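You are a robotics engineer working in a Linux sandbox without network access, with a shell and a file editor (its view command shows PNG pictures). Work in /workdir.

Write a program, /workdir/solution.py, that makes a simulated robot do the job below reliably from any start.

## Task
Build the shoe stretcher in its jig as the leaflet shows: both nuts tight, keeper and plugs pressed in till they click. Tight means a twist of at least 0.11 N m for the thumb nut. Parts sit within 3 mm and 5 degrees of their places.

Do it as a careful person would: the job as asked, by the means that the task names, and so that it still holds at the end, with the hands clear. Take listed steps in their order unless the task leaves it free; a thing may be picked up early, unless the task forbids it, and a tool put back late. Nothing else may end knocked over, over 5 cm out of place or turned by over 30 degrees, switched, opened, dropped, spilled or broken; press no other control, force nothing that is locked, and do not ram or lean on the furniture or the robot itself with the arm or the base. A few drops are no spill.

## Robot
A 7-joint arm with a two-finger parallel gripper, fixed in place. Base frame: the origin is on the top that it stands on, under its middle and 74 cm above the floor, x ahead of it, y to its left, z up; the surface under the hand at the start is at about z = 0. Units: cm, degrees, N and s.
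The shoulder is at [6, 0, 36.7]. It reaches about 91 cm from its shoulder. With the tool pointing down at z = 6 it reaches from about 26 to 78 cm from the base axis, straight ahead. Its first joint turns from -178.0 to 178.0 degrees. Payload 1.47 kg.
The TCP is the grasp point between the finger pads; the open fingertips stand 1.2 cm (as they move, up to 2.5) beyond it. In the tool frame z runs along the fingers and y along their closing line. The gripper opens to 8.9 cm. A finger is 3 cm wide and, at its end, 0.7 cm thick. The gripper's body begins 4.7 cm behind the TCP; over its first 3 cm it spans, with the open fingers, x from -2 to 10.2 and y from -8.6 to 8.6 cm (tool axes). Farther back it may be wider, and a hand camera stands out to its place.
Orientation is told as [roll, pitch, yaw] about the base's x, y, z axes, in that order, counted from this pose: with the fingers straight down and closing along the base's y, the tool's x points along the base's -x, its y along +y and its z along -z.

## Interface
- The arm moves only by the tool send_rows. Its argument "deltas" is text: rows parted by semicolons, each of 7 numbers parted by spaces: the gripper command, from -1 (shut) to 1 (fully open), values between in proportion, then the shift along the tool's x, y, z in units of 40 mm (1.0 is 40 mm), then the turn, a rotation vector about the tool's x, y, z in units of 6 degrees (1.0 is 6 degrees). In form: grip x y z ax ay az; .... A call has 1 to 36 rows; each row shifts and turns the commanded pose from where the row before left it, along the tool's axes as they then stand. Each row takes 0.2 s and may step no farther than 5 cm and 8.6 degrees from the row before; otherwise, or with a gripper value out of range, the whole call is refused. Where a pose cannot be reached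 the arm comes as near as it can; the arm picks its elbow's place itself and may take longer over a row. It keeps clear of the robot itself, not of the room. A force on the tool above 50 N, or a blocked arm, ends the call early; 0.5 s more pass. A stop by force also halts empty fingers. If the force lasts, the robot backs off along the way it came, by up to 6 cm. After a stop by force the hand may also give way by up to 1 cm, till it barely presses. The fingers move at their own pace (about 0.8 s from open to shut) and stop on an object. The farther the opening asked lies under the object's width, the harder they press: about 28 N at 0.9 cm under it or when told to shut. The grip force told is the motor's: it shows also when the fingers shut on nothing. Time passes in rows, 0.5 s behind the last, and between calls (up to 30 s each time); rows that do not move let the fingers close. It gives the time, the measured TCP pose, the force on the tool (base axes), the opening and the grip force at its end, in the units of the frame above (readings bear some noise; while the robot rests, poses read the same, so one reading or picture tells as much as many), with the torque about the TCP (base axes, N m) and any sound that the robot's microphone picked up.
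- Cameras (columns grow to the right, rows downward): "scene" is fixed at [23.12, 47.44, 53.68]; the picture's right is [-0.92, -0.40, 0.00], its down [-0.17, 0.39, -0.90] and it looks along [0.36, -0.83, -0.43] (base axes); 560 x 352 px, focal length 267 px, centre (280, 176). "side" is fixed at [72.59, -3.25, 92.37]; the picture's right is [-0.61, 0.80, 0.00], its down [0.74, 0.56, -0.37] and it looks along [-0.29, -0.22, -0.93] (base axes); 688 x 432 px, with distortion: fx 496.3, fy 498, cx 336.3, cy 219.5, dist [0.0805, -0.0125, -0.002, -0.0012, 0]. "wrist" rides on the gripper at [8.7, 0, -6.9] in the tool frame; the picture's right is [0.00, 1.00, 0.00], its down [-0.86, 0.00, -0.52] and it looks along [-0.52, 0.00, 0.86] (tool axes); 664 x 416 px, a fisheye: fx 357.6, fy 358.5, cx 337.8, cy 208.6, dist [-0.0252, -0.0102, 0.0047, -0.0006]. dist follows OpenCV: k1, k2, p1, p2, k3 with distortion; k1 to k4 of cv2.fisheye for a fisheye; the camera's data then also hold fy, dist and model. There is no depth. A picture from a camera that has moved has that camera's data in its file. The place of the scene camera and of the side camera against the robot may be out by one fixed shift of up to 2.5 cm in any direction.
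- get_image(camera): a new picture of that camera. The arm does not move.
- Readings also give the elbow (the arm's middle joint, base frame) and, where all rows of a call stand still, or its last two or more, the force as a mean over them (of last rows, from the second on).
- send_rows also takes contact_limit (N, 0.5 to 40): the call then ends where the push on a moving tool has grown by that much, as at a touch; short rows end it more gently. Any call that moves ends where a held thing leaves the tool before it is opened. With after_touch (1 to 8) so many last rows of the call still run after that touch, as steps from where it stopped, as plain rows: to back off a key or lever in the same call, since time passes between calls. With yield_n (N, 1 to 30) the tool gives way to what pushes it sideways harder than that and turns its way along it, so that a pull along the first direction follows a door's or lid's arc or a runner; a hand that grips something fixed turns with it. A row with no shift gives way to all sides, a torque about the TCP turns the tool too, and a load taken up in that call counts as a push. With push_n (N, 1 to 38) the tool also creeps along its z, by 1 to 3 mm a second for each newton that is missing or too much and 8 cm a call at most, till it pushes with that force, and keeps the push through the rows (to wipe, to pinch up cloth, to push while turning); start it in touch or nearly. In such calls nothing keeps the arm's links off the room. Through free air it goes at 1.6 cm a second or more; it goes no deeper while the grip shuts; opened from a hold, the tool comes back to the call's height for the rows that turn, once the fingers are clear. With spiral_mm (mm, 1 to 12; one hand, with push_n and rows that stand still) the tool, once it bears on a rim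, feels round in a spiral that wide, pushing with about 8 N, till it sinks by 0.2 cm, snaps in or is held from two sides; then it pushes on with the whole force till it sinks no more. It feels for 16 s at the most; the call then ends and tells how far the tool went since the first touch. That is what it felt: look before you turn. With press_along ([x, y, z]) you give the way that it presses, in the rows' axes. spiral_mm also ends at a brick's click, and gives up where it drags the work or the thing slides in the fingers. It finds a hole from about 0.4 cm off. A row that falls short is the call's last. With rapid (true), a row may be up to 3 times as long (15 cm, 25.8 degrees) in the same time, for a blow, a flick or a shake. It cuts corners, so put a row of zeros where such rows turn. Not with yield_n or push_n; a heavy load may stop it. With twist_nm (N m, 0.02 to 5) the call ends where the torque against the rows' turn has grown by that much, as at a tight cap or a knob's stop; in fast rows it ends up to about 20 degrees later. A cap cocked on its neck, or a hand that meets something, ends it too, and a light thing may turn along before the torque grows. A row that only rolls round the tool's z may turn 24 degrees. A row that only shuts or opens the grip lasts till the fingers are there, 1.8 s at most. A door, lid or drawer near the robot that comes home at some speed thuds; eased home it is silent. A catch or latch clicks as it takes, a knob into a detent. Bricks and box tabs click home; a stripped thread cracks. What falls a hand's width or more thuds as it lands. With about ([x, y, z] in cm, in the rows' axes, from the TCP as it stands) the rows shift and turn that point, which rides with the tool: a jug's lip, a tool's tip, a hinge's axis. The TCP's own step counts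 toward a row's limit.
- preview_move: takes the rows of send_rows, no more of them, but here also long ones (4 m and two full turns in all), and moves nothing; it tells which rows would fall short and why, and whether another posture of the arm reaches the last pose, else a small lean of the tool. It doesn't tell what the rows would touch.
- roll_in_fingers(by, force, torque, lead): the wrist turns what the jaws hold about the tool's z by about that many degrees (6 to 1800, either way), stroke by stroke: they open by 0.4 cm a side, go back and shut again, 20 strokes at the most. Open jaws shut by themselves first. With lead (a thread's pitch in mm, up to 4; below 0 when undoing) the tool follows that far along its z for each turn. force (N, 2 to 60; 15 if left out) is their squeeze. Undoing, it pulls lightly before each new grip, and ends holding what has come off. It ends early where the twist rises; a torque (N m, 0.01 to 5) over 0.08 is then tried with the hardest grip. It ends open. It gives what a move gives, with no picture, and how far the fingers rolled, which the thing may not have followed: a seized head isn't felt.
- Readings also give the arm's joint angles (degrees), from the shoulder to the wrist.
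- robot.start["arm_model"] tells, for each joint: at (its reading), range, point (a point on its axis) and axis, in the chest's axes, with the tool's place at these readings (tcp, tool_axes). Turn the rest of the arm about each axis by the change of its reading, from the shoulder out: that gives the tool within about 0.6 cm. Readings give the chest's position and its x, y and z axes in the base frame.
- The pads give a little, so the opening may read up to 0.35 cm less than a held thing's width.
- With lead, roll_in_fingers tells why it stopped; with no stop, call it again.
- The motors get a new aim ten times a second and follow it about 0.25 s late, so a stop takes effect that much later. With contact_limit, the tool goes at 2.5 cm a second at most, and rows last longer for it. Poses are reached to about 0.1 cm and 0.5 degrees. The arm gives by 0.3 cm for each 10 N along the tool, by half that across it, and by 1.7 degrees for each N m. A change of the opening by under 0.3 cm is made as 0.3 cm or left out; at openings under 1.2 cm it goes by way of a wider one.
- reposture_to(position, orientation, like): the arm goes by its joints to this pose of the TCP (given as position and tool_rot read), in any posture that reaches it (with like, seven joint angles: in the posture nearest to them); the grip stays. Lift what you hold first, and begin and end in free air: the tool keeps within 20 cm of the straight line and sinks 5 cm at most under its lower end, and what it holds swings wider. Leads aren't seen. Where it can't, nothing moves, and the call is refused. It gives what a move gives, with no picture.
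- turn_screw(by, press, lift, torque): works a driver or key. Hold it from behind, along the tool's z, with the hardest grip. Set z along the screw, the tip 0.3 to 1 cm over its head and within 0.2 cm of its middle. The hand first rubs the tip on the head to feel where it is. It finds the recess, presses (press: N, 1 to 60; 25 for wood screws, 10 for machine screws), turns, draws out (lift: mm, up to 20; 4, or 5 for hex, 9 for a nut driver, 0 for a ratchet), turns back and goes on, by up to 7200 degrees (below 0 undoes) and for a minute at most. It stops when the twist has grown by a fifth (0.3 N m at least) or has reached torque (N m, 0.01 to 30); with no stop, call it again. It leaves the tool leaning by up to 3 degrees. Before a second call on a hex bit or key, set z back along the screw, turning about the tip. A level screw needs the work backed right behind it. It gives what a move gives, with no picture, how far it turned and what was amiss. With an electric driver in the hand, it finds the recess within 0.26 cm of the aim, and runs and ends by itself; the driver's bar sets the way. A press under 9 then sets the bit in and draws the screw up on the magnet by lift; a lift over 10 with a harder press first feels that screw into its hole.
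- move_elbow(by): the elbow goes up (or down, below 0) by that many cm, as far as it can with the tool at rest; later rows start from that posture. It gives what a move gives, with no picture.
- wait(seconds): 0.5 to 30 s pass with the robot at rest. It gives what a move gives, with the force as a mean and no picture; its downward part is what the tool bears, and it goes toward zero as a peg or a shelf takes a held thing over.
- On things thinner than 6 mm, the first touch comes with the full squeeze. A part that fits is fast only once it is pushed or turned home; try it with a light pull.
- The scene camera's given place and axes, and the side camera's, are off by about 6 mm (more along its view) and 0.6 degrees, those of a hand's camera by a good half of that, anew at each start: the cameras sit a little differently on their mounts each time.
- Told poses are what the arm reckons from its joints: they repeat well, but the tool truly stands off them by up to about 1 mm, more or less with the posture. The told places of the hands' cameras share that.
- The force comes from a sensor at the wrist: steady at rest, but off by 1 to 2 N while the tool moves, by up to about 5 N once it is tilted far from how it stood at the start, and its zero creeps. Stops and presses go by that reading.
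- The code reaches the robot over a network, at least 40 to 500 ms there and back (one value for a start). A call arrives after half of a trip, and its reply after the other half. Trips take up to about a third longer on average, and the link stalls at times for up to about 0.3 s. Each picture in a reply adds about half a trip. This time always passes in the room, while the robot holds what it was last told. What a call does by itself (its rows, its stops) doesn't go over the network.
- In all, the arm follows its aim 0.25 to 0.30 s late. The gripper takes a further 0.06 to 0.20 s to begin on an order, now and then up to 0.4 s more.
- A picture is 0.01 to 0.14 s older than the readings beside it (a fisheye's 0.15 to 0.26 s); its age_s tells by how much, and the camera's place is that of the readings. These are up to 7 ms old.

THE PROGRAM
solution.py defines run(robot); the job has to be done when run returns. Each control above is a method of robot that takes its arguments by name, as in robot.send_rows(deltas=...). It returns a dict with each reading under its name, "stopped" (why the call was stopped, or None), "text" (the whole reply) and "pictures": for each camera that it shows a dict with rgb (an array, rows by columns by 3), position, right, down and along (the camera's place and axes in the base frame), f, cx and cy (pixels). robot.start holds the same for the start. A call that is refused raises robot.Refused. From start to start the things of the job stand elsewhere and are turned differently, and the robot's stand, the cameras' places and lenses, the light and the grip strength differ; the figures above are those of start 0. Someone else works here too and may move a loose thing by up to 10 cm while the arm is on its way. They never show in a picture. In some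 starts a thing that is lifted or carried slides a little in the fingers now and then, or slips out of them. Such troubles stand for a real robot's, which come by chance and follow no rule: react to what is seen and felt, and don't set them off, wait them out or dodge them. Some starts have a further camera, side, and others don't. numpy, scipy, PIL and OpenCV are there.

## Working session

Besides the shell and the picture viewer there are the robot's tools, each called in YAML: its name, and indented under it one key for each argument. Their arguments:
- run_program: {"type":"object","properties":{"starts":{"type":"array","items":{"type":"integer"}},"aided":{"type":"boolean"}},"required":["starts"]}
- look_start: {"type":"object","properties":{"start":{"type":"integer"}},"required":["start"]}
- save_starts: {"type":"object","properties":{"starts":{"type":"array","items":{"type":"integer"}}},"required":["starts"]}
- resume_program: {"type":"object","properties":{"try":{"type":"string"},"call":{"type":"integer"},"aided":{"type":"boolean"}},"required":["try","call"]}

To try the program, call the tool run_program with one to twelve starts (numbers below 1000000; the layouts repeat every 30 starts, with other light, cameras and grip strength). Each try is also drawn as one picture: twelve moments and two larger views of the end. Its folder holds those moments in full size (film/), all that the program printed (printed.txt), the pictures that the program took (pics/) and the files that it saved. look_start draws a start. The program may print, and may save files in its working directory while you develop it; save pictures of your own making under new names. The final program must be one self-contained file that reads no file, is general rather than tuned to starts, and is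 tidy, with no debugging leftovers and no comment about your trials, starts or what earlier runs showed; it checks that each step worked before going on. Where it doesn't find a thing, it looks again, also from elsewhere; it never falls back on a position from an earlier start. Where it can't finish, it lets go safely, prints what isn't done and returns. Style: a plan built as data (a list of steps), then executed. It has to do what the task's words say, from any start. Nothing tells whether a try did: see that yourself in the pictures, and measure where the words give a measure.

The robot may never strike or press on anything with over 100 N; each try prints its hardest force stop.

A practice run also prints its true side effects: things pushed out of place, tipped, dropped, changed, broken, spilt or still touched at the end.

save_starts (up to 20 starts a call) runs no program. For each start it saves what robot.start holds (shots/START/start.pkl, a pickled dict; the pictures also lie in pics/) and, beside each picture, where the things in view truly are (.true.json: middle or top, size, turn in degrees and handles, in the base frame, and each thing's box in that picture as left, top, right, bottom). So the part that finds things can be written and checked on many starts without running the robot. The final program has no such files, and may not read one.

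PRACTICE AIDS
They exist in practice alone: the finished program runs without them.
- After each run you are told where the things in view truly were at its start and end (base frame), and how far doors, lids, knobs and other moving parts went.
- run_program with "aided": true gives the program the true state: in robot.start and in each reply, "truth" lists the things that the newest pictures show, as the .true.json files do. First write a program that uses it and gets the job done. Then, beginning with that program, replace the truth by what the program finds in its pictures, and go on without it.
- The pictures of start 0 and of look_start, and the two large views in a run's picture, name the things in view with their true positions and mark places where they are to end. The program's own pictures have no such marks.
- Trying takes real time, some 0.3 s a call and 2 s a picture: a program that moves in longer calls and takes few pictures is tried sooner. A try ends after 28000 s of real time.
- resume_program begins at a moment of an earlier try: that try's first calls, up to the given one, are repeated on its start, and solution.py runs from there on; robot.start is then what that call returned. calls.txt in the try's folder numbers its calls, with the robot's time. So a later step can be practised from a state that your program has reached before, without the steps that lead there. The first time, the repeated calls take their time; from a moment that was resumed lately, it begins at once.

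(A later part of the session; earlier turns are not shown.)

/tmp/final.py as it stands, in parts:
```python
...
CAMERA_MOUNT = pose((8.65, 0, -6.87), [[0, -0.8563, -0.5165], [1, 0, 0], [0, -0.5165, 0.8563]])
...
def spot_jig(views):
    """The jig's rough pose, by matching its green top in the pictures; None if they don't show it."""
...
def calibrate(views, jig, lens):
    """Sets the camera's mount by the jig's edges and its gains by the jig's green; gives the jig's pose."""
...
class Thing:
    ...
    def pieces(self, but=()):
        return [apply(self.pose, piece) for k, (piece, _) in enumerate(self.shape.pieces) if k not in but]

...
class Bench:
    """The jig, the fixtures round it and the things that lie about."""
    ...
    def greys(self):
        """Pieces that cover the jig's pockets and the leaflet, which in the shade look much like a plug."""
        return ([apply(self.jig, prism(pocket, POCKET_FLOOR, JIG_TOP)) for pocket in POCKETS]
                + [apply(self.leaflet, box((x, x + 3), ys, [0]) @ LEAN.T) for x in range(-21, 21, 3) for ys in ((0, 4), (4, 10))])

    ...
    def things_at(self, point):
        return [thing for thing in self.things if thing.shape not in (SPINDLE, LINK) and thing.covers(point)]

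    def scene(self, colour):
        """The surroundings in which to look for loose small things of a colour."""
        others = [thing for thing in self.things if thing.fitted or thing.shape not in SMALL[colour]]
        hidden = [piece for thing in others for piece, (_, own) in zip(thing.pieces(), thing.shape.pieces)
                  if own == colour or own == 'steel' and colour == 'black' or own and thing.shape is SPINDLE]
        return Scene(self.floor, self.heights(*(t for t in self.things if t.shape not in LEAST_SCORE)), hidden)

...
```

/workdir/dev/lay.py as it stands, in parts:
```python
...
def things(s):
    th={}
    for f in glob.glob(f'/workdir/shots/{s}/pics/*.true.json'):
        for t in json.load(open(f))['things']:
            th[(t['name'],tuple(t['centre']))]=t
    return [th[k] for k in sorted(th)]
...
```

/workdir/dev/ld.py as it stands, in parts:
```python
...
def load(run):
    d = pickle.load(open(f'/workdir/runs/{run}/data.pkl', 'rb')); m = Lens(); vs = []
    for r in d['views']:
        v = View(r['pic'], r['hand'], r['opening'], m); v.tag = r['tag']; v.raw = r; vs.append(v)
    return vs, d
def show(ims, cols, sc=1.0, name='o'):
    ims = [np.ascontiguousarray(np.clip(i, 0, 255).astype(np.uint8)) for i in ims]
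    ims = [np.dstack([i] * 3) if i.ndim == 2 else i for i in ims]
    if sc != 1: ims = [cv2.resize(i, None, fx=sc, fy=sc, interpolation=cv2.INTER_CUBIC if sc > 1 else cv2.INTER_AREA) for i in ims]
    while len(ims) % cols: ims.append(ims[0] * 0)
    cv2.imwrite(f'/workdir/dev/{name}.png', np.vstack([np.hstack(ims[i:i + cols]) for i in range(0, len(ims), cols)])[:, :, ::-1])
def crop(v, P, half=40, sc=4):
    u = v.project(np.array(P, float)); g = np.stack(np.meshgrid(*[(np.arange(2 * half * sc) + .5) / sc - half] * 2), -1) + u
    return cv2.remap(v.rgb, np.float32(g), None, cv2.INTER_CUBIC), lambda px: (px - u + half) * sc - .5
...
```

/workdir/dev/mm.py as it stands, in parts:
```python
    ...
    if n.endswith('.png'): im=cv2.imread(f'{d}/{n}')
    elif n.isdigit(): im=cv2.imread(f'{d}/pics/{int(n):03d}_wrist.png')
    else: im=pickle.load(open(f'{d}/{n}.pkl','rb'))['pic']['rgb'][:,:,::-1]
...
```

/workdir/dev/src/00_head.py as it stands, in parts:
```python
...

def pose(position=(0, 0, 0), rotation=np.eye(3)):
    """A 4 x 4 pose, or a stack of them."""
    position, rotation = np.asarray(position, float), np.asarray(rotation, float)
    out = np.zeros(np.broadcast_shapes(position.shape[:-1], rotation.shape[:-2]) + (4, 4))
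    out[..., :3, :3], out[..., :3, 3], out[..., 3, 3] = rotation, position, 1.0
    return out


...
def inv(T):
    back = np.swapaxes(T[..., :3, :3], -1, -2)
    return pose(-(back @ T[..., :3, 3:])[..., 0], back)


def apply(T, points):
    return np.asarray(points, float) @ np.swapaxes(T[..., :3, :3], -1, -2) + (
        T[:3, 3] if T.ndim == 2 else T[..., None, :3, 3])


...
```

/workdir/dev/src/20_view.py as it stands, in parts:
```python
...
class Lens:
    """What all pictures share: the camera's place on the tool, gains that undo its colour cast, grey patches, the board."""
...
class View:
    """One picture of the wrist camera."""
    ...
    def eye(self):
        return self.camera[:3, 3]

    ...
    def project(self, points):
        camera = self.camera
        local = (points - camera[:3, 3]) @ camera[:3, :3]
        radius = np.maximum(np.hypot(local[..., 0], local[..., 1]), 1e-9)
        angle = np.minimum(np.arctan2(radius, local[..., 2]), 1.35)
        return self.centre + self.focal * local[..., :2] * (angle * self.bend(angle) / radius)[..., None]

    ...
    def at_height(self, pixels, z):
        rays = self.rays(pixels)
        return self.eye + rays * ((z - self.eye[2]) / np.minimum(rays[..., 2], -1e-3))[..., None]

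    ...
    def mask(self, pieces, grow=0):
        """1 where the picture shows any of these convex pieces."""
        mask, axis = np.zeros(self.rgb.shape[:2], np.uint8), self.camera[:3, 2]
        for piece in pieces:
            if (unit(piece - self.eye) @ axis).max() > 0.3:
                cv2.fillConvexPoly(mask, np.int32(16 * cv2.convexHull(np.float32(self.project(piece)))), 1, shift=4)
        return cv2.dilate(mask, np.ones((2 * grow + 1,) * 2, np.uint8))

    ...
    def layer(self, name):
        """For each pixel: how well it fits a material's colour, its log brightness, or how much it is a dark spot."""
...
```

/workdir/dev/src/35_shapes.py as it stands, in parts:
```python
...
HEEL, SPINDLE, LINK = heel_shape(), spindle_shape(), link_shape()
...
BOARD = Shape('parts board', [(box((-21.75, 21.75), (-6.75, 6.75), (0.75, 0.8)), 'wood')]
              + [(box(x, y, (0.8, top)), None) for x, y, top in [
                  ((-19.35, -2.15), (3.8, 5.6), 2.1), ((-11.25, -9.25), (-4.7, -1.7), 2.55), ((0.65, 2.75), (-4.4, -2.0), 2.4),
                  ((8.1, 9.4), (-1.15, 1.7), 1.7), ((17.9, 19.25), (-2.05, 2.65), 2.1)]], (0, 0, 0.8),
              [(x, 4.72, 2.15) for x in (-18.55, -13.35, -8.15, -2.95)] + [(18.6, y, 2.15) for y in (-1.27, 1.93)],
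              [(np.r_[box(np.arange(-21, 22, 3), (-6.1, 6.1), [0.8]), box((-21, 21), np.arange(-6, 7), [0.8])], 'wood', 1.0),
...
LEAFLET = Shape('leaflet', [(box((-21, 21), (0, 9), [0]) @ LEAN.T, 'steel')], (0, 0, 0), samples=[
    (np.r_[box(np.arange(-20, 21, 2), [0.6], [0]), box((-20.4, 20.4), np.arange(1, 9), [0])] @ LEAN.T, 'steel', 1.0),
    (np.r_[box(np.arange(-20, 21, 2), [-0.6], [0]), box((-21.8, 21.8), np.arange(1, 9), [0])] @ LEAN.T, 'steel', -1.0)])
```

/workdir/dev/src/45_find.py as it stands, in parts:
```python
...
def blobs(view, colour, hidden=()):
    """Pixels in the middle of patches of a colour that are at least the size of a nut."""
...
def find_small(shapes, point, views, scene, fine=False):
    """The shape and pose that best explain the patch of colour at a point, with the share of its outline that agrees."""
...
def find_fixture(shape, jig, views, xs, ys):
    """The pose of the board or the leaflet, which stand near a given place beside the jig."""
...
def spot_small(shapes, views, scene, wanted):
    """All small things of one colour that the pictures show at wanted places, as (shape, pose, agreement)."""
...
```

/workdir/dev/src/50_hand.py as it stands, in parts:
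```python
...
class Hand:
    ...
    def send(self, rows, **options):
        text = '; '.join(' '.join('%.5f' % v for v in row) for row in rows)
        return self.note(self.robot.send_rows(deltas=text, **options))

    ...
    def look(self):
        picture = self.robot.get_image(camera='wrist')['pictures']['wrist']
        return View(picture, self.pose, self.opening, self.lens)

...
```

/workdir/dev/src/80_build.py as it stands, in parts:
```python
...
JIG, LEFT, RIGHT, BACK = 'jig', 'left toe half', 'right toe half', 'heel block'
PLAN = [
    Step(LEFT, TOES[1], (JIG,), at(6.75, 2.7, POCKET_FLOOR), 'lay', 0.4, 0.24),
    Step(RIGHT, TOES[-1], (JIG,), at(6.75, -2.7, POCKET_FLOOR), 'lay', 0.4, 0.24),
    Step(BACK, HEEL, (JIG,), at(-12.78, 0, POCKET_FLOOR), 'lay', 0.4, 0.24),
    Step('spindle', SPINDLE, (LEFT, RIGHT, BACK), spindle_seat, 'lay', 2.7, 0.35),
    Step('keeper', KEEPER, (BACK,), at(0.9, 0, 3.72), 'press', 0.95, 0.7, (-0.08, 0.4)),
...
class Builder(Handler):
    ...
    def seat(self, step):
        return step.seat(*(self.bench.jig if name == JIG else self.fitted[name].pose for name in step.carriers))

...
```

```bash
cd /workdir; ls runs/035_start105/pics | grep wrist.png | sed 's/_wrist.png//' | tr '\n' ' ' | cut -c1-1500; echo; awk '{print $1,$2,$4}' runs/035_start105/calls.txt | sed -n 100,260p | tr '\n' ';' | sed 's/send_rows/s/g; s/get_image/IMG/g' | cut -c1-3500; cat dev/src/35_shapes.py | sed -n 1,169p
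```

```text
000 003 006 009 011 014 016 019 022 024 028 034 049 054 060 067 077 080 082 087 093 1000 1003 1007 100 1010 1012 1014 1016 1020 1022 1024 1026 1028 1032 1034 1036 1040 1042 1044 1046 1048 1050 1052 1054 1057 1061 1063 1065 1067 1069 1071 1073 1075 1079 1081 1083 1085 1087 1089 1093 1095 1099 109 1101 112 114 116 122 130 140 142 144 147 150 156 164 167 169 171 175 181 203 206 208 210 222 233 237 240 242 244 246 249 253 255 260 264 266 268 270 275 277 279 281 284 288 290 294 297 299 301 303 307 309 312 314 316 318 328 330 332 334 336 339 343 346 348 350 352 357 366 368 370 375 377 379 381 383 385 387 389 394 396 398 400 402 404 406 408 413 415 417 419 421 424 428 430 434 436 439 441 444 448 450 452 454 456 461 463 467 469 471 473 475 477 479 483 487 491 493 497 499 503 508 510 514 516 518 520 522 524 526 530 533 535 537 539 541 545 547 551 553 556 558 560 565 567 569 571 573 575 578 582 586 588 590 592 594 596 598 602 604 609 611 615 617 619 621 623 627 629 631 633 636 638 642 644 648 650 653 657 659 661 663 666 670 672 674 676 678 680 684 686 689 691 693 698 700 702 704 706 710 712 714 716 718 720 724 726 731 733 736 738 742 744 746 750 754 756 758 760 762 765 767 771 773 775 779 781 783 787 789 791 793 795 797 799 801 804 808 810 812 814 816 818 822 824 828 830 833 835 837 840 842 844 848 850 852 854 858 862 864 867 869 871 873 875 877 880 882 886 888 890 892 894 896 905 907 909 911 914 916 918 921 923 925 927 929 933 935 939 941 943 945 947 949 952 954 956 958 961 965 967 96

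100 211.1 IMG;101 212.2 s;102 213.3 s;103 215.0 s;104 216.2 s;105 224.0 s;106 225.2 s;107 225.2 IMG;108 226.5 s;109 228.2 s;110 229.4 s;111 230.4 s;112 231.8 s;113 233.2 reposture_to;114 234.3 s;115 236.9 s;116 237.0 IMG;117 242.1 s;118 242.1 IMG;119 244.3 s;120 244.4 IMG;121 251.9 s;122 251.9 IMG;123 254.2 s;124 256.9 s;125 256.9 IMG;126 258.0 s;127 259.3 s;128 260.5 s;129 261.6 s;130 264.9 s;131 264.9 IMG;132 266.1 s;133 269.8 s;134 270.9 s;135 271.9 s;136 273.3 s;137 275.9 s;138 276.0 IMG;139 281.1 s;140 281.1 IMG;141 286.0 s;142 286.1 IMG;143 291.8 s;144 291.8 IMG;145 298.3 s;146 303.3 s;147 303.4 IMG;148 304.4 s;149 305.6 s;150 307.2 s;151 308.2 s;152 313.2 s;153 313.3 IMG;154 314.6 s;155 315.4 s;156 318.0 s;157 318.7 s;158 319.7 s;159 320.6 s;160 322.2 s;161 323.9 reposture_to;162 331.4 s;163 332.7 s;164 335.5 s;165 336.8 s;166 338.2 s;167 340.0 s;168 341.5 s;169 342.7 s;170 343.6 s;171 345.5 s;172 347.9 s;173 347.9 IMG;174 353.0 s;175 353.1 IMG;176 357.5 s;177 357.5 IMG;178 364.7 s;179 364.7 IMG;180 366.7 s;181 368.1 reposture_to;182 369.5 s;183 377.3 s;184 381.1 s;185 382.2 s;186 383.2 s;187 384.2 s;188 385.5 reposture_to;189 388.1 s;190 388.2 IMG;191 389.2 s;192 390.6 s;193 391.8 s;194 392.7 s;195 395.9 s;196 396.9 s;197 398.5 s;198 406.5 s;199 412.2 s;200 412.3 IMG;201 413.4 s;202 414.7 reposture_to;203 418.1 s;204 418.2 IMG;205 420.6 s;206 420.6 IMG;207 427.8 s;208 427.8 IMG;209 432.6 s;210 432.7 IMG;211 437.9 s;212 437.9 IMG;213 445.2 s;214 445.3 IMG;215 446.6 s;216 447.9 reposture_to;217 454.9 s;218 454.9 IMG;219 462.6 s;220 462.6 IMG;221 464.6 s;222 466.1 reposture_to;223 473.5 s;224 473.6 IMG;225 475.6 s;226 477.4 reposture_to;227 482.0 s;228 482.0 IMG;229 487.5 s;230 487.6 IMG;231 491.0 s;232 491.1 IMG;233 496.6 s;234 496.6 IMG;235 497.9 s;236 499.5 reposture_to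;237 506.5 s;238 506.6 IMG;239 511.9 s;240 512.0 IMG;241 516.1 s;242 516.2 IMG;243 521.6 s;244 521.6 IMG;245 528.8 s;246 528.8 IMG;247 530.8 s;248 532.4 reposture_to;249 537.6 s;250 537.7 IMG;251 544.7 s;252 544.8 IMG;253 545.9 s;254 547.4 reposture_to;255 551.2 s;256 551.2 IMG;257 556.6 s;258 556.7 IMG;259 558.0 s;260 558.1 IMG;
# ---------------------------------------------------------------- the things' shapes

@dataclass
class Grip:
    """A place to pinch a thing. The jaws close along `across`, or in any direction square to `around`.

    The fingertips reach one of `depths` beyond the centre. A `rough` grip only serves to shift the thing.
    """
    centre: tuple
    width: float
    pieces: tuple
    across: np.ndarray = None
    around: np.ndarray = None
    depths: tuple = (0.6, 0.4, 0.25)
    rough: float = 0.0


@dataclass(eq=False)
class Shape:
    """Convex pieces with the colour that outlines them, dark holes that face up, and points of known colour.

    `rests` are the tilts at which it may be found lying, `lays` those at which it is best let go on the way to upright:
    degrees about its y, or else rotation vectors. Wooden pieces have no colour.
    """
    name: str
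    pieces: list
    centre: tuple
    holes: np.ndarray = field(default_factory=lambda: np.zeros((0, 3)))
    samples: list = field(default_factory=list)
    grips: list = field(default_factory=list)
    creases: list = field(default_factory=list)
    rests: tuple = (0,)
    lays: tuple = (0,)
    round: bool = False
    alike: list = field(default_factory=lambda: [np.eye(4)])

    def __post_init__(self):
        self.centre, self.holes = np.array(self.centre, float), np.array(self.holes, float)
        self.points = np.concatenate([piece for piece, _ in self.pieces])
        self.size = np.linalg.norm(self.points - self.centre, axis=1).max()
        self.colour = self.pieces[0][1]

    @cached_property
    def outlined(self):
        """The same shape, with its wood as a colour."""
        return self if self.colour else replace(self, pieces=[(piece, colour or 'timber') for piece, colour in self.pieces])

    @cached_property
    def faces(self):
        """The face planes of each piece."""
        return [np.unique(ConvexHull(piece).equations.round(4), axis=0) for piece, _ in self.pieces]


def tipped(tilt):
    return turn(rad(tilt * Y if np.isscalar(tilt) else tilt))


HALF_TURNS = [np.eye(4), flat(0, 0, 0, np.pi)]


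def lying(*levels, count=16):
    """A round piece about the x axis, from (radius, x) pairs."""
    return turned(*levels, count=count)[:, [2, 0, 1]]


def toe_shape(side):
    """A toe half; its rounded side faces side * y."""
    def section(x, top):
        width = np.interp(x, [-8.25, 0.5, 2.1, 3.7, 4.7, 5.7, 6.75, 7.45, 8.25], [2.6, 3.55, 3.6, 3.47, 3.29, 2.95, 2.35, 1.66, 0.4])
        return [(x, side * (y - 1.8), z) for y, z in
                [(0, 0), (width, 0), (width, top - 1.2), (0.88 * width, top - 0.35), (0.62 * width, top), (0, top)]]

    def loft(*stations):
        return np.concatenate([section(x, top) for x, top in stations]), None

    profile = [(-8.25, 0), (-8.25, 2.6), (-4.75, 2.6), (-4.75, 4.0), (-1.35, 4.0), (0.75, 2.6), (6.95, 2.6), (8.25, 1.8), (8.25, 0)]
    mirror = np.array([1, side, 1])
    stud = np.array([5.55, -0.5, 0]) * mirror
    top = np.r_[box((-7.6, -5.4), (-1.3, -0.2), [2.6]), box((-4.1, -1.9), (-1.3, 0), [4.0]), box((1.2, 3.4, 4.6), (-1.3, 0.6), [2.6])]
    return Shape('toe half', [loft((-8.25, 2.6), (0.5, 2.6), (2.1, 2.6), (3.7, 2.6), (4.7, 2.6), (5.7, 2.6), (6.95, 2.6), (8.25, 1.8)),
                              loft((-4.75, 4.0), (-1.35, 4.0), (0.75, 2.6)),
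                              (turned((0.21, 2.6), (0.21, 4.3), count=8, at=stud), 'steel')],
                 (-0.7, -0.2 * side, 1.5), np.array([(-3.03, -0.49, 4.07), (-6.43, -0.59, 2.67), (2.17, -0.1, 2.67)]) * mirror,
                 [(top * mirror, 'wood', 1.0)],
                 [Grip((2.0, 0, 1.25), 3.6, (0, 1), across=Y),
                  Grip((-2.6, -0.15 * side, 1.6), 3.3, (0, 1), across=Y, rough=0.3),
                  Grip((-6.0, -0.35 * side, 1.3), 3.0, (0, 1), across=Y, rough=1.5),
                  Grip(stud + Z * 3.6, 0.42, (2,), around=Z, rough=3.0)]
                 + [Grip((x, y * side, 1.4), width, (0, 1), across=turn(X * rad(roll)) @ Y, rough=4 + abs(roll) / 5)
                    for x, y, width in ((-6.0, -0.35, 3.25), (2.0, 0, 3.85)) for roll in (-20, -10, 10, 20)]
                 + [Grip((x, y * side, top / 2), top, (0, 1), across=Z, depths=(0.8, 0.5), rough=0.1 * abs(x + 1))
                    for x, top, outer in ((-3.0, 4.0, 0.3), (2.9, 2.6, 0.5), (-6.6, 2.6, 0.1)) for y in (outer, -1.2)],
                 creases=[np.array([(x, -1.8 * side, z) for x, z in profile])],
                 rests=[X * roll for roll in (0, 90, -90, 180)], lays=[X * side * roll for roll in (0, 37, -39, 128, -132)])


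def heel_shape():
    back = ring(2.7, 0, 24)[6:19]
    top = box((-1.3, -0.2, 2.1), (-1.9, -1.1, 1.1, 1.9), [4.5])
    sole = np.r_[back, [(2.7, -2.7, 0), (2.7, 2.7, 0)]]
    cheek = np.r_[back[:6], [(-2.64, 0.56, 0), (2.7, 0.56, 0), (2.7, 2.7, 0)]] + Z * 4.55
    front = np.array([(2.7, side * y, z) for side in (1, -1) for y, z in [(2.7, 0), (2.7, 4.55), (0.56, 4.55), (0.56, 2.8)][::side]])
    slot = box([-2.64], (-0.56, 0.56), (2.8, 4.55))[[0, 1, 3, 2]]
    return Shape('heel block', [(prism(sole, 0, 4.55), None)], (0.3, 0, 2.2),
                 [(0.9, 1.6, 4.57), (0.9, -1.6, 4.57)],
                 [(top, 'wood', 1.2), (box((3.3, 3.8), (-2, -1, 1, 2), [4.5]), 'wood', -0.3),
                  (box((-1.5, -0.5, 0.5, 1.5), [0], [4.5]), 'spot', 0.3)],
                 [Grip((1.0, 0, 3.0), 5.4, (0,), across=Y, depths=(1.2, 0.4)),
                  Grip((0, 0, 2.2), 5.4, (0,), across=X, depths=(1.0, 0.4)),
                  Grip((-0.4, 0, 2.6), 5.4, (0,), across=Y, depths=(0.8, 0.4), rough=2.0)]
                 + [Grip((0, y, 2.6), 5.4, (0,), across=X, depths=(0.8, 0.4), rough=3.0) for y in (-0.8, 0.8)],
                 creases=[sole, cheek, cheek * (1, -1, 1), front, slot], rests=(0, 90, 180, 90 * X, -90 * X), lays=(0, 90, 90 * X, -90 * X))


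def spindle_shape():
    yoke = np.array([(8.0, -0.85), (9.25, -2.9), (10.8, -2.9), (10.8, 2.9), (9.25, 2.9), (8.0, 0.85)])
    cuts = np.r_[np.linspace(-7.7, 0.3, 5), np.linspace(1.4, 8.0, 5)]
    rod = [(lying((0.41, a), (0.41, b), count=12), 'steel') for a, b in zip(cuts, cuts[1:]) if b != 1.4]
    pins = [(turned((0.27, -0.6), (0.27, -1.2), (0.17, -1.45), count=8, at=(9.9, y)), None) for y in (-2.1, 2.1)]
    return Shape('spindle', [(lying((0.95, -10.8), (1.25, -10.5), (1.25, -8.6), (0.7, -7.7)), 'red'),
                             (lying((1.48, 0.35), (1.48, 1.35), count=20), 'brass'), (prism(yoke, 0.6, 0.6), 'steel'),
                             (prism(yoke, -0.6, 0.55), None)] + rod + pins, (0.85, 0, 0),
                 samples=[(box([-9.4], [0], [0]), 'red', 1.0), (box([0.85], (-0.9, 0, 0.9), [0]), 'brass', 1.5),
                          (box((-6, -4, -2, 3, 5, 7), [0], [0]), 'steel', 1.0),
                          (box((9.3, 10.3), (-2.2, -1, 1, 2.2), [0.6]), 'steel', 1.0)],
                 grips=[Grip((x, 0, 0), 1.0, tuple(range(4, 12)), around=X, depths=(0.9, 0.5), rough=max(0, -0.3 * x))
                        for x in (3.3, 4.8, -1.7, -3.5, -5.3)])


def link_shape():
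    end = ring(0.9, 0, 20)[:11]
    outline = np.r_[end + 2.2 * Y, -end - 2.2 * Y]
    return Shape('toe link', [(prism(outline, 0.3, 0.4), 'steel'), (prism(outline, 0, 0.3), None)], (0, 0, 0.2),
                 [(0, 2.2, 0.36), (0, -2.2, 0.36)], alike=HALF_TURNS,
                 grips=[Grip((0, 0, 0.2), 1.8, (0, 1), across=X, depths=(0.45, 0.3, 0.06, -0.1)),
                        Grip((0, 0, 0.2), 6.2, (0, 1), across=Y, depths=(0.45, 0.3, 0.06, -0.1), rough=1.0)])


TOES = {side: toe_shape(side) for side in (1, -1)}
HEEL, SPINDLE, LINK = heel_shape(), spindle_shape(), link_shape()
KEEPER = Shape('keeper', [(box((-0.88, 0.88), (-2.26, 2.26), (0.94, 1.63)), 'brass')]
               + [(turned((0.27, 0.94), (0.27, 0.25), (0.12, 0), count=10, at=(0, y)), 'brass') for y in (-1.6, 1.6)],
               (0, 0, 1.25), creases=[box((-0.88, 0.88), (-2.26, 2.26), [z])[[0, 1, 3, 2]] for z in (0.94, 1.63)],
               rests=(0, 53, 90, 180), lays=(0, 53, 90, 100, 108), alike=HALF_TURNS,
               grips=[Grip((0, 0, 1.28), 1.8, (0, 1, 2), across=X, depths=(0.5, 0.35, 0.22, 0, -0.15)),
                      Grip((0, 0, 1.28), 4.6, (0, 1, 2), across=Y, depths=(0.5, 0.35, 0.22, 0, -0.15))])
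NUT = Shape('thumb nut', [(turned((0.76, 0), (0.85, 0.09), (0.85, 0.91), (0.76, 1.0)), 'brass')], (0, 0, 0.5), [(0, 0, 1.0)],
            creases=[ring(r, z, 20) for r in (0.8, 0.27) for z in (0, 1.0)], rests=(0, 90), lays=(0, 20, 40), round=True,
            alike=[np.eye(4), pose(Z, DOWN)], grips=[Grip((0, 0, 0.5), 1.7, (0,), around=Z, depths=(0.3, 0.15, 0.55, 0, -0.15))])
PLUG = Shape('plug', [(turned((0.93, 0.93), (0.92, 1.66), (0.66, 1.9), (0.05, 2.0)), 'black'),
                      (turned((0.28, 0.93), (0.28, 0.3), (0.15, 0), count=10), 'black')], (0, 0, 1.35),
             creases=[ring(0.93, 0.93, 20), ring(0.92, 1.66, 20)], rests=(0, 51, 93, 143, 171, 180), lays=(51, 0, 91, 100), round=True,
             grips=[Grip((0, 0, 1.3), 1.86, (0, 1), around=Z, depths=(0.5, 0.3, 0.18, 0, -0.15))])
SPACER, KNURLED_NUT, SLEEVE = (Shape(name, [(turned((radius, 0), (radius, top)), colour)], (0, 0, top / 2), round=True)
                               for name, radius, top, colour in [('spacer', 1.35, 1.35, 'brass'), ('knurled nut', 1.7, 1.4, 'black'),
                                                                 ('sleeve', 2.8, 5.0, 'red')])
BOARD = Shape('parts board', [(box((-21.75, 21.75), (-6.75, 6.75), (0.75, 0.8)), 'wood')]
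              + [(box(x, y, (0.8, top)), None) for x, y, top in [
                  ((-19.35, -2.15), (3.8, 5.6), 2.1), ((-11.25, -9.25), (-4.7, -1.7), 2.55), ((0.65, 2.75), (-4.4, -2.0), 2.4),
                  ((8.1, 9.4), (-1.15, 1.7), 1.7), ((17.9, 19.25), (-2.05, 2.65), 2.1)]], (0, 0, 0.8),
              [(x, 4.72, 2.15) for x in (-18.55, -13.35, -8.15, -2.95)] + [(18.6, y, 2.15) for y in (-1.27, 1.93)],
              [(np.r_[box(np.arange(-21, 22, 3), (-6.1, 6.1), [0.8]), box((-21, 21), np.arange(-6, 7), [0.8])], 'wood', 1.0),
               (np.r_[box(np.arange(-21, 22, 3), (-7.6, 7.4), [0.8]), box((-22.6, 22.6), np.arange(-6, 7), [0.8])], 'wood', -1.0)])
LEAN = turn(X * rad(63))
LEAFLET = Shape('leaflet', [(box((-21, 21), (0, 9), [0]) @ LEAN.T, 'steel')], (0, 0, 0), samples=[
    (np.r_[box(np.arange(-20, 21, 2), [0.6], [0]), box((-20.4, 20.4), np.arange(1, 9), [0])] @ LEAN.T, 'steel', 1.0),
    (np.r_[box(np.arange(-20, 21, 2), [-0.6], [0]), box((-21.8, 21.8), np.arange(1, 9), [0])] @ LEAN.T, 'steel', -1.0)])
```

```bash
cd /workdir/dev; cat > rawrun.py <<'E'
from ld import *
import json
def raw(run):
    d='/workdir/runs/'+run
    calls=[l.split() for l in open(d+'/calls.txt')]
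    img=[(int(c[0]),float(c[1])) for c in calls if c[3]=='get_image']
    fs=sorted(glob.glob(d+'/pics/*_wrist.png'),key=lambda f:int(f.split('/')[-1].split('_')[0]))[1:]
    return img,fs
def rawview(f,lens,opening=8.89):
    j=json.load(open(f[:-4]+'.json')); j['rgb']=cv2.imread(f)[:,:,::-1]
    C=np.eye(4); C[:3,:3]=np.c_[j['right'],j['down'],j['along']]; C[:3,3]=j['position']
    u,_,vt=np.linalg.svd(C[:3,:3]); C[:3,:3]=u@vt
    return View(j,C@inv(CAMERA_MOUNT),opening,lens)
def sheet(run,idx,cols=4,sc=0.55):
    img,fs=raw(run); ims=[]
    for k in idx:
        im=np.ascontiguousarray(cv2.imread(fs[k])[:,:,::-1]); cv2.putText(im,'%d c%d %.0fs'%(k,*img[k]),(5,25),0,.8,(255,255,0),2); ims.append(im)
    show(ims,cols,sc)
E
cat > t_x.py <<'E'
from rawrun import *
img,fs=raw('035_start105'); print(len(img),len(fs)); print([(k,)+i for k,i in enumerate(img) if 150<i[0]<215])
k0=[k for k,i in enumerate(img) if i[0]>=150][0]
sheet('035_start105',range(k0,k0+12))
E
OMP_NUM_THREADS=1 python t_x.py
```

```text
375 375
[(38, 153, 313.3), (39, 173, 347.9), (40, 175, 353.1), (41, 177, 357.5), (42, 179, 364.7), (43, 190, 388.2), (44, 200, 412.3), (45, 204, 418.2), (46, 206, 420.6), (47, 208, 427.8), (48, 210, 432.7), (49, 212, 437.9), (50, 214, 445.3)]
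```

View /workdir/dev/o.png

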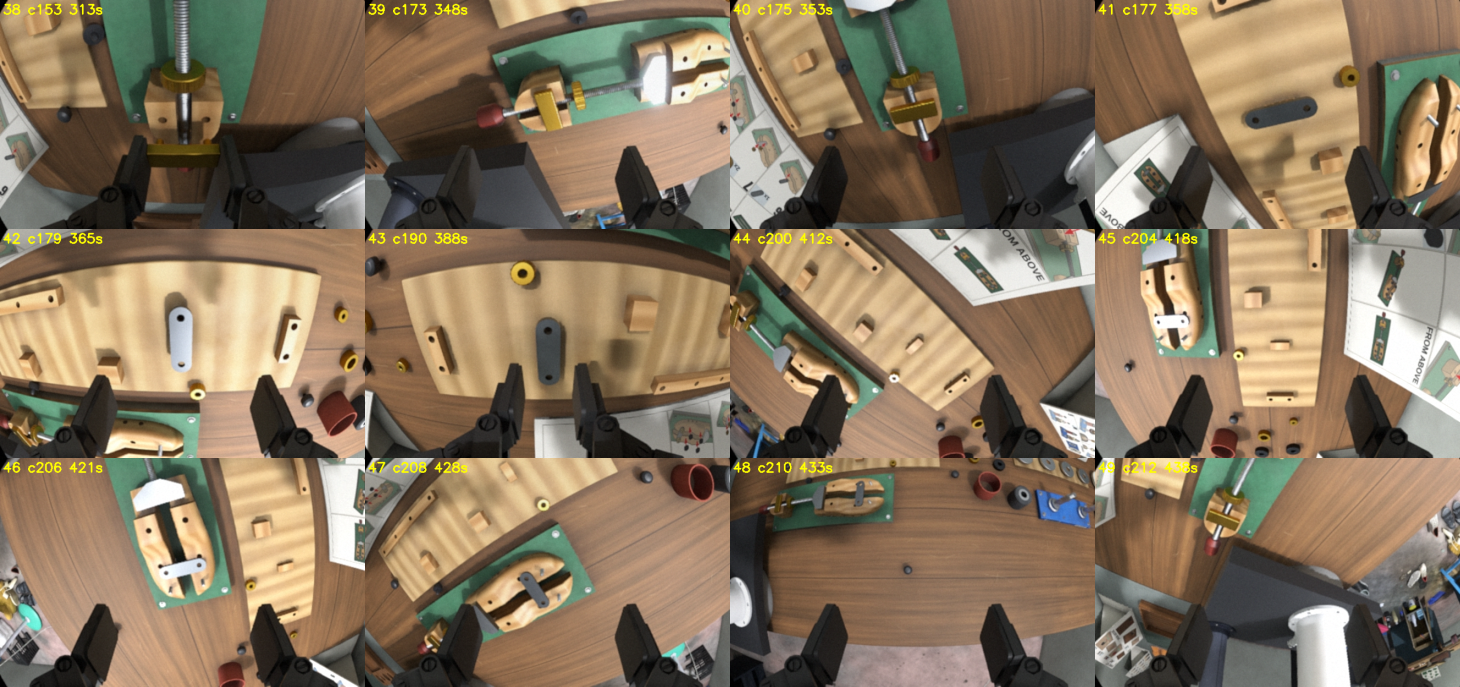

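```bash
cd /workdir/dev; cat >> rawrun.py <<'E'
def rawbench(run,n=6):
    img,fs=raw(run); lens=Lens(); vs=[rawview(f,lens) for f in fs[:n]]
    jig=calibrate(vs,spot_jig(vs[:3]),lens)
    board = find_fixture(BOARD, jig, vs, np.arange(0, 14, 0.7), np.arange(12, 19, 0.5))
    leaflet = find_fixture(LEAFLET, jig, vs, np.arange(-12, 8, 1.0), np.arange(20, 30, 0.5))
    b=Bench(jig,board,leaflet); lens.greys,lens.board=b.greys(),Thing(BOARD,board).pieces()[:1]
    return b,lens,img,fs
def build_up(b,n):
    f={}
    for s in PLAN[:n]:
        f[s.name]=Thing(s.shape,s.seat(*(b.jig if c==JIG else f[c].pose for c in s.carriers)),1,True); b.things.append(f[s.name])
    return f
E
cat > t_x.py <<'E'
from rawrun import *
b,lens,img,fs=rawbench('035_start105'); f=build_up(b,5)
print(b.jig[:3,3])
ims=[]
for ks in ([44,45],[46],[47],[48],[45,46]):
    vs=[rawview(fs[k],lens) for k in ks]
    sc=b.scene('steel')
    print(ks,[(apply(T,s.centre),round(a,2),b.things_at(apply(T,s.centre))!=[]) for s,T,a in spot_small([LINK],vs,sc,b.holds)])
    P=np.array([38.9,24.6,4.2])
    for v in vs:
        bl=blobs(v,'steel',sc.hidden); print('  blobs near',[x for x in v.at_height(bl,4.2) if np.linalg.norm(x-P)<4])
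    s,T,a=find_small([LINK],P,vs,sc); print('  direct',None if T is None else apply(T,s.centre),a)
    v=vs[-1]; im,to=crop(v,P,50,3); ims.append(im)
    g=np.float32(np.stack(np.meshgrid(*[(np.arange(300)+.5)/3-50]*2),-1)+v.project(P))
    ims.append(cv2.remap(np.float32(v.layer('steel')*(1-.7*v.mask(sc.hidden,2))),g,None,1)*255)
show(ims,4)
E
OMP_NUM_THREADS=1 timeout 300 python t_x.py
```

```text
[29.016 24.523  0.   ]
[44, 45] [(array([38.686, 24.76 ,  4.167]), np.float64(0.73), False), (array([10.553, 39.134,  0.162]), np.float64(0.94), False)]
  blobs near []
  blobs near [array([38.777, 26.226,  4.2  ])]
  direct None 0.0
[46] [(array([38.951, 24.695,  3.857]), np.float64(0.78), False)]
  blobs near [array([38.853, 24.851,  4.2  ]), array([38.996, 22.098,  4.2  ])]
  direct [38.79  24.746  4.23 ] 0.7937231071750638
[47] []
  blobs near [array([38.838, 25.409,  4.2  ])]
  direct None 0.0
[48] []
  blobs near [array([38.918, 23.352,  4.2  ])]
  direct None 0.0
[45, 46] [(array([38.777, 24.75 ,  4.185]), np.float64(0.69), False)]
  blobs near [array([38.777, 26.226,  4.2  ])]
  blobs near [array([38.853, 24.851,  4.2  ]), array([38.996, 22.098,  4.2  ])]
  direct [38.775 24.752  4.19 ] 0.6856526917525159
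```

View /workdir/dev/o.png

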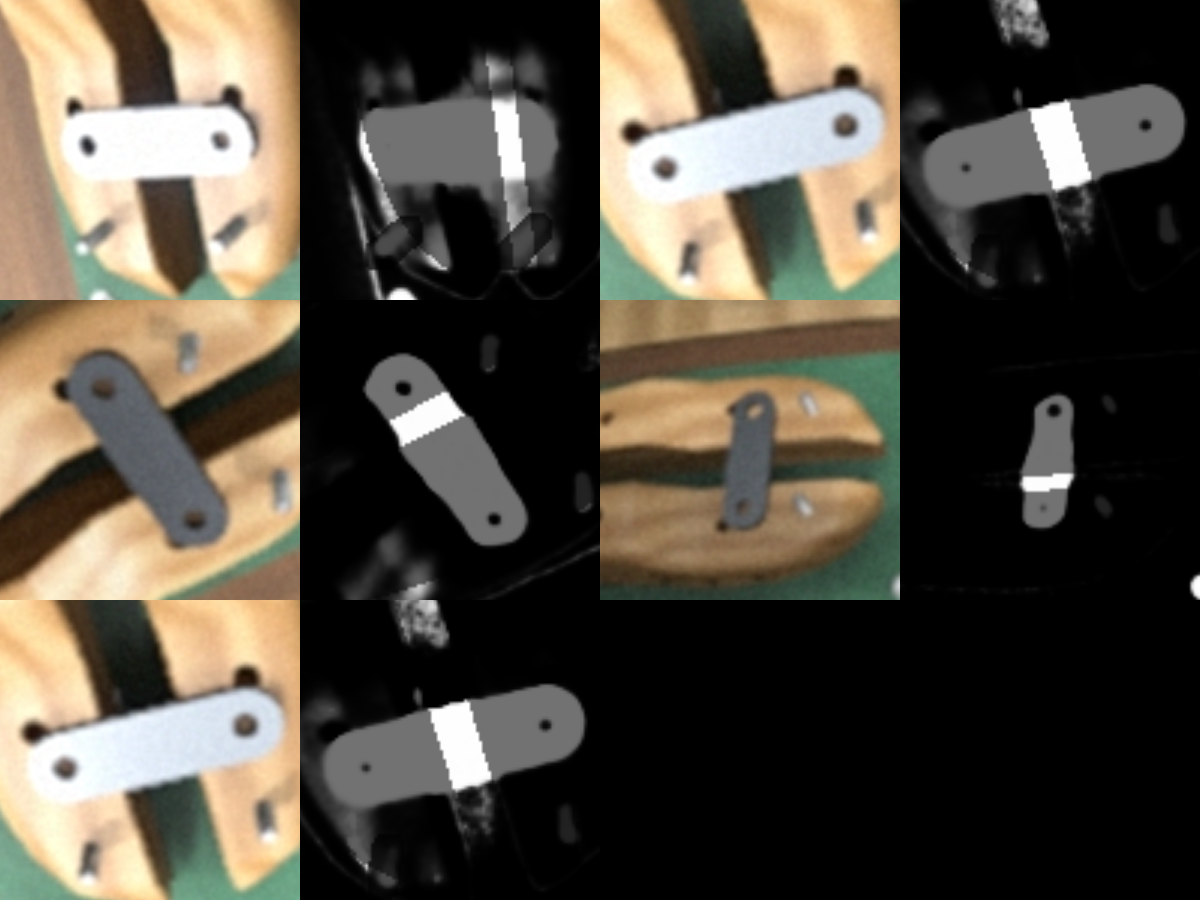

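```bash
cd /workdir/dev; cat > t_x.py <<'E'
from rawrun import *
img,fs=raw('035_start103'); print([(k,)+i for k,i in enumerate(img) if 290<i[0]<380])
ks=[k for k,i in enumerate(img) if 305<=i[0]<=362]; print(len(ks))
sheet('035_start103',ks[:16])
E
OMP_NUM_THREADS=1 python t_x.py; awk '{print $1,$2,$4}' ../runs/035_start103/calls.txt | sed -n 300,365p | tr '\n' ';' | sed 's/send_rows/s/g; s/get_image/IMG/g'
```

```text
[(67, 309, 844.5), (68, 311, 850.6), (69, 314, 860.9), (70, 316, 866.9), (71, 320, 886.3), (72, 329, 910.9), (73, 333, 920.1), (74, 335, 924.9), (75, 337, 931.0), (76, 341, 952.0), (77, 354, 980.9), (78, 358, 989.5), (79, 360, 994.3), (80, 362, 997.1), (81, 364, 1004.1), (82, 366, 1009.8), (83, 370, 1027.6)]
14
300 805.8 roll_in_fingers;301 806.8 s;302 826.5 roll_in_fingers;303 827.5 s;304 839.0 roll_in_fingers;305 840.2 s;306 841.2 s;307 843.0 s;308 844.2 s;309 844.5 IMG;310 850.3 s;311 850.6 IMG;312 859.1 s;313 860.7 s;314 860.9 IMG;315 866.6 s;316 866.9 IMG;317 871.9 s;318 880.1 s;319 886.1 s;320 886.3 IMG;321 887.7 s;322 889.1 s;323 890.3 s;324 891.8 s;325 894.5 reposture_to;326 896.1 s;327 904.1 s;328 910.6 s;329 910.9 IMG;330 912.3 s;331 914.9 reposture_to;332 919.9 s;333 920.1 IMG;334 924.6 s;335 924.9 IMG;336 930.7 s;337 931.0 IMG;338 936.8 s;339 944.8 s;340 951.8 s;341 952.0 IMG;342 953.5 s;343 954.9 s;344 956.3 s;345 957.4 s;346 958.8 s;347 960.4 reposture_to;348 961.6 s;349 963.5 s;350 965.9 reposture_to;351 967.6 s;352 975.7 s;353 980.6 s;354 980.9 IMG;355 982.3 s;356 984.3 reposture_to;357 989.2 s;358 989.5 IMG;359 994.0 s;360 994.3 IMG;361 996.9 s;362 997.1 IMG;363 1003.8 s;364 1004.1 IMG;365 1009.5 s;
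```

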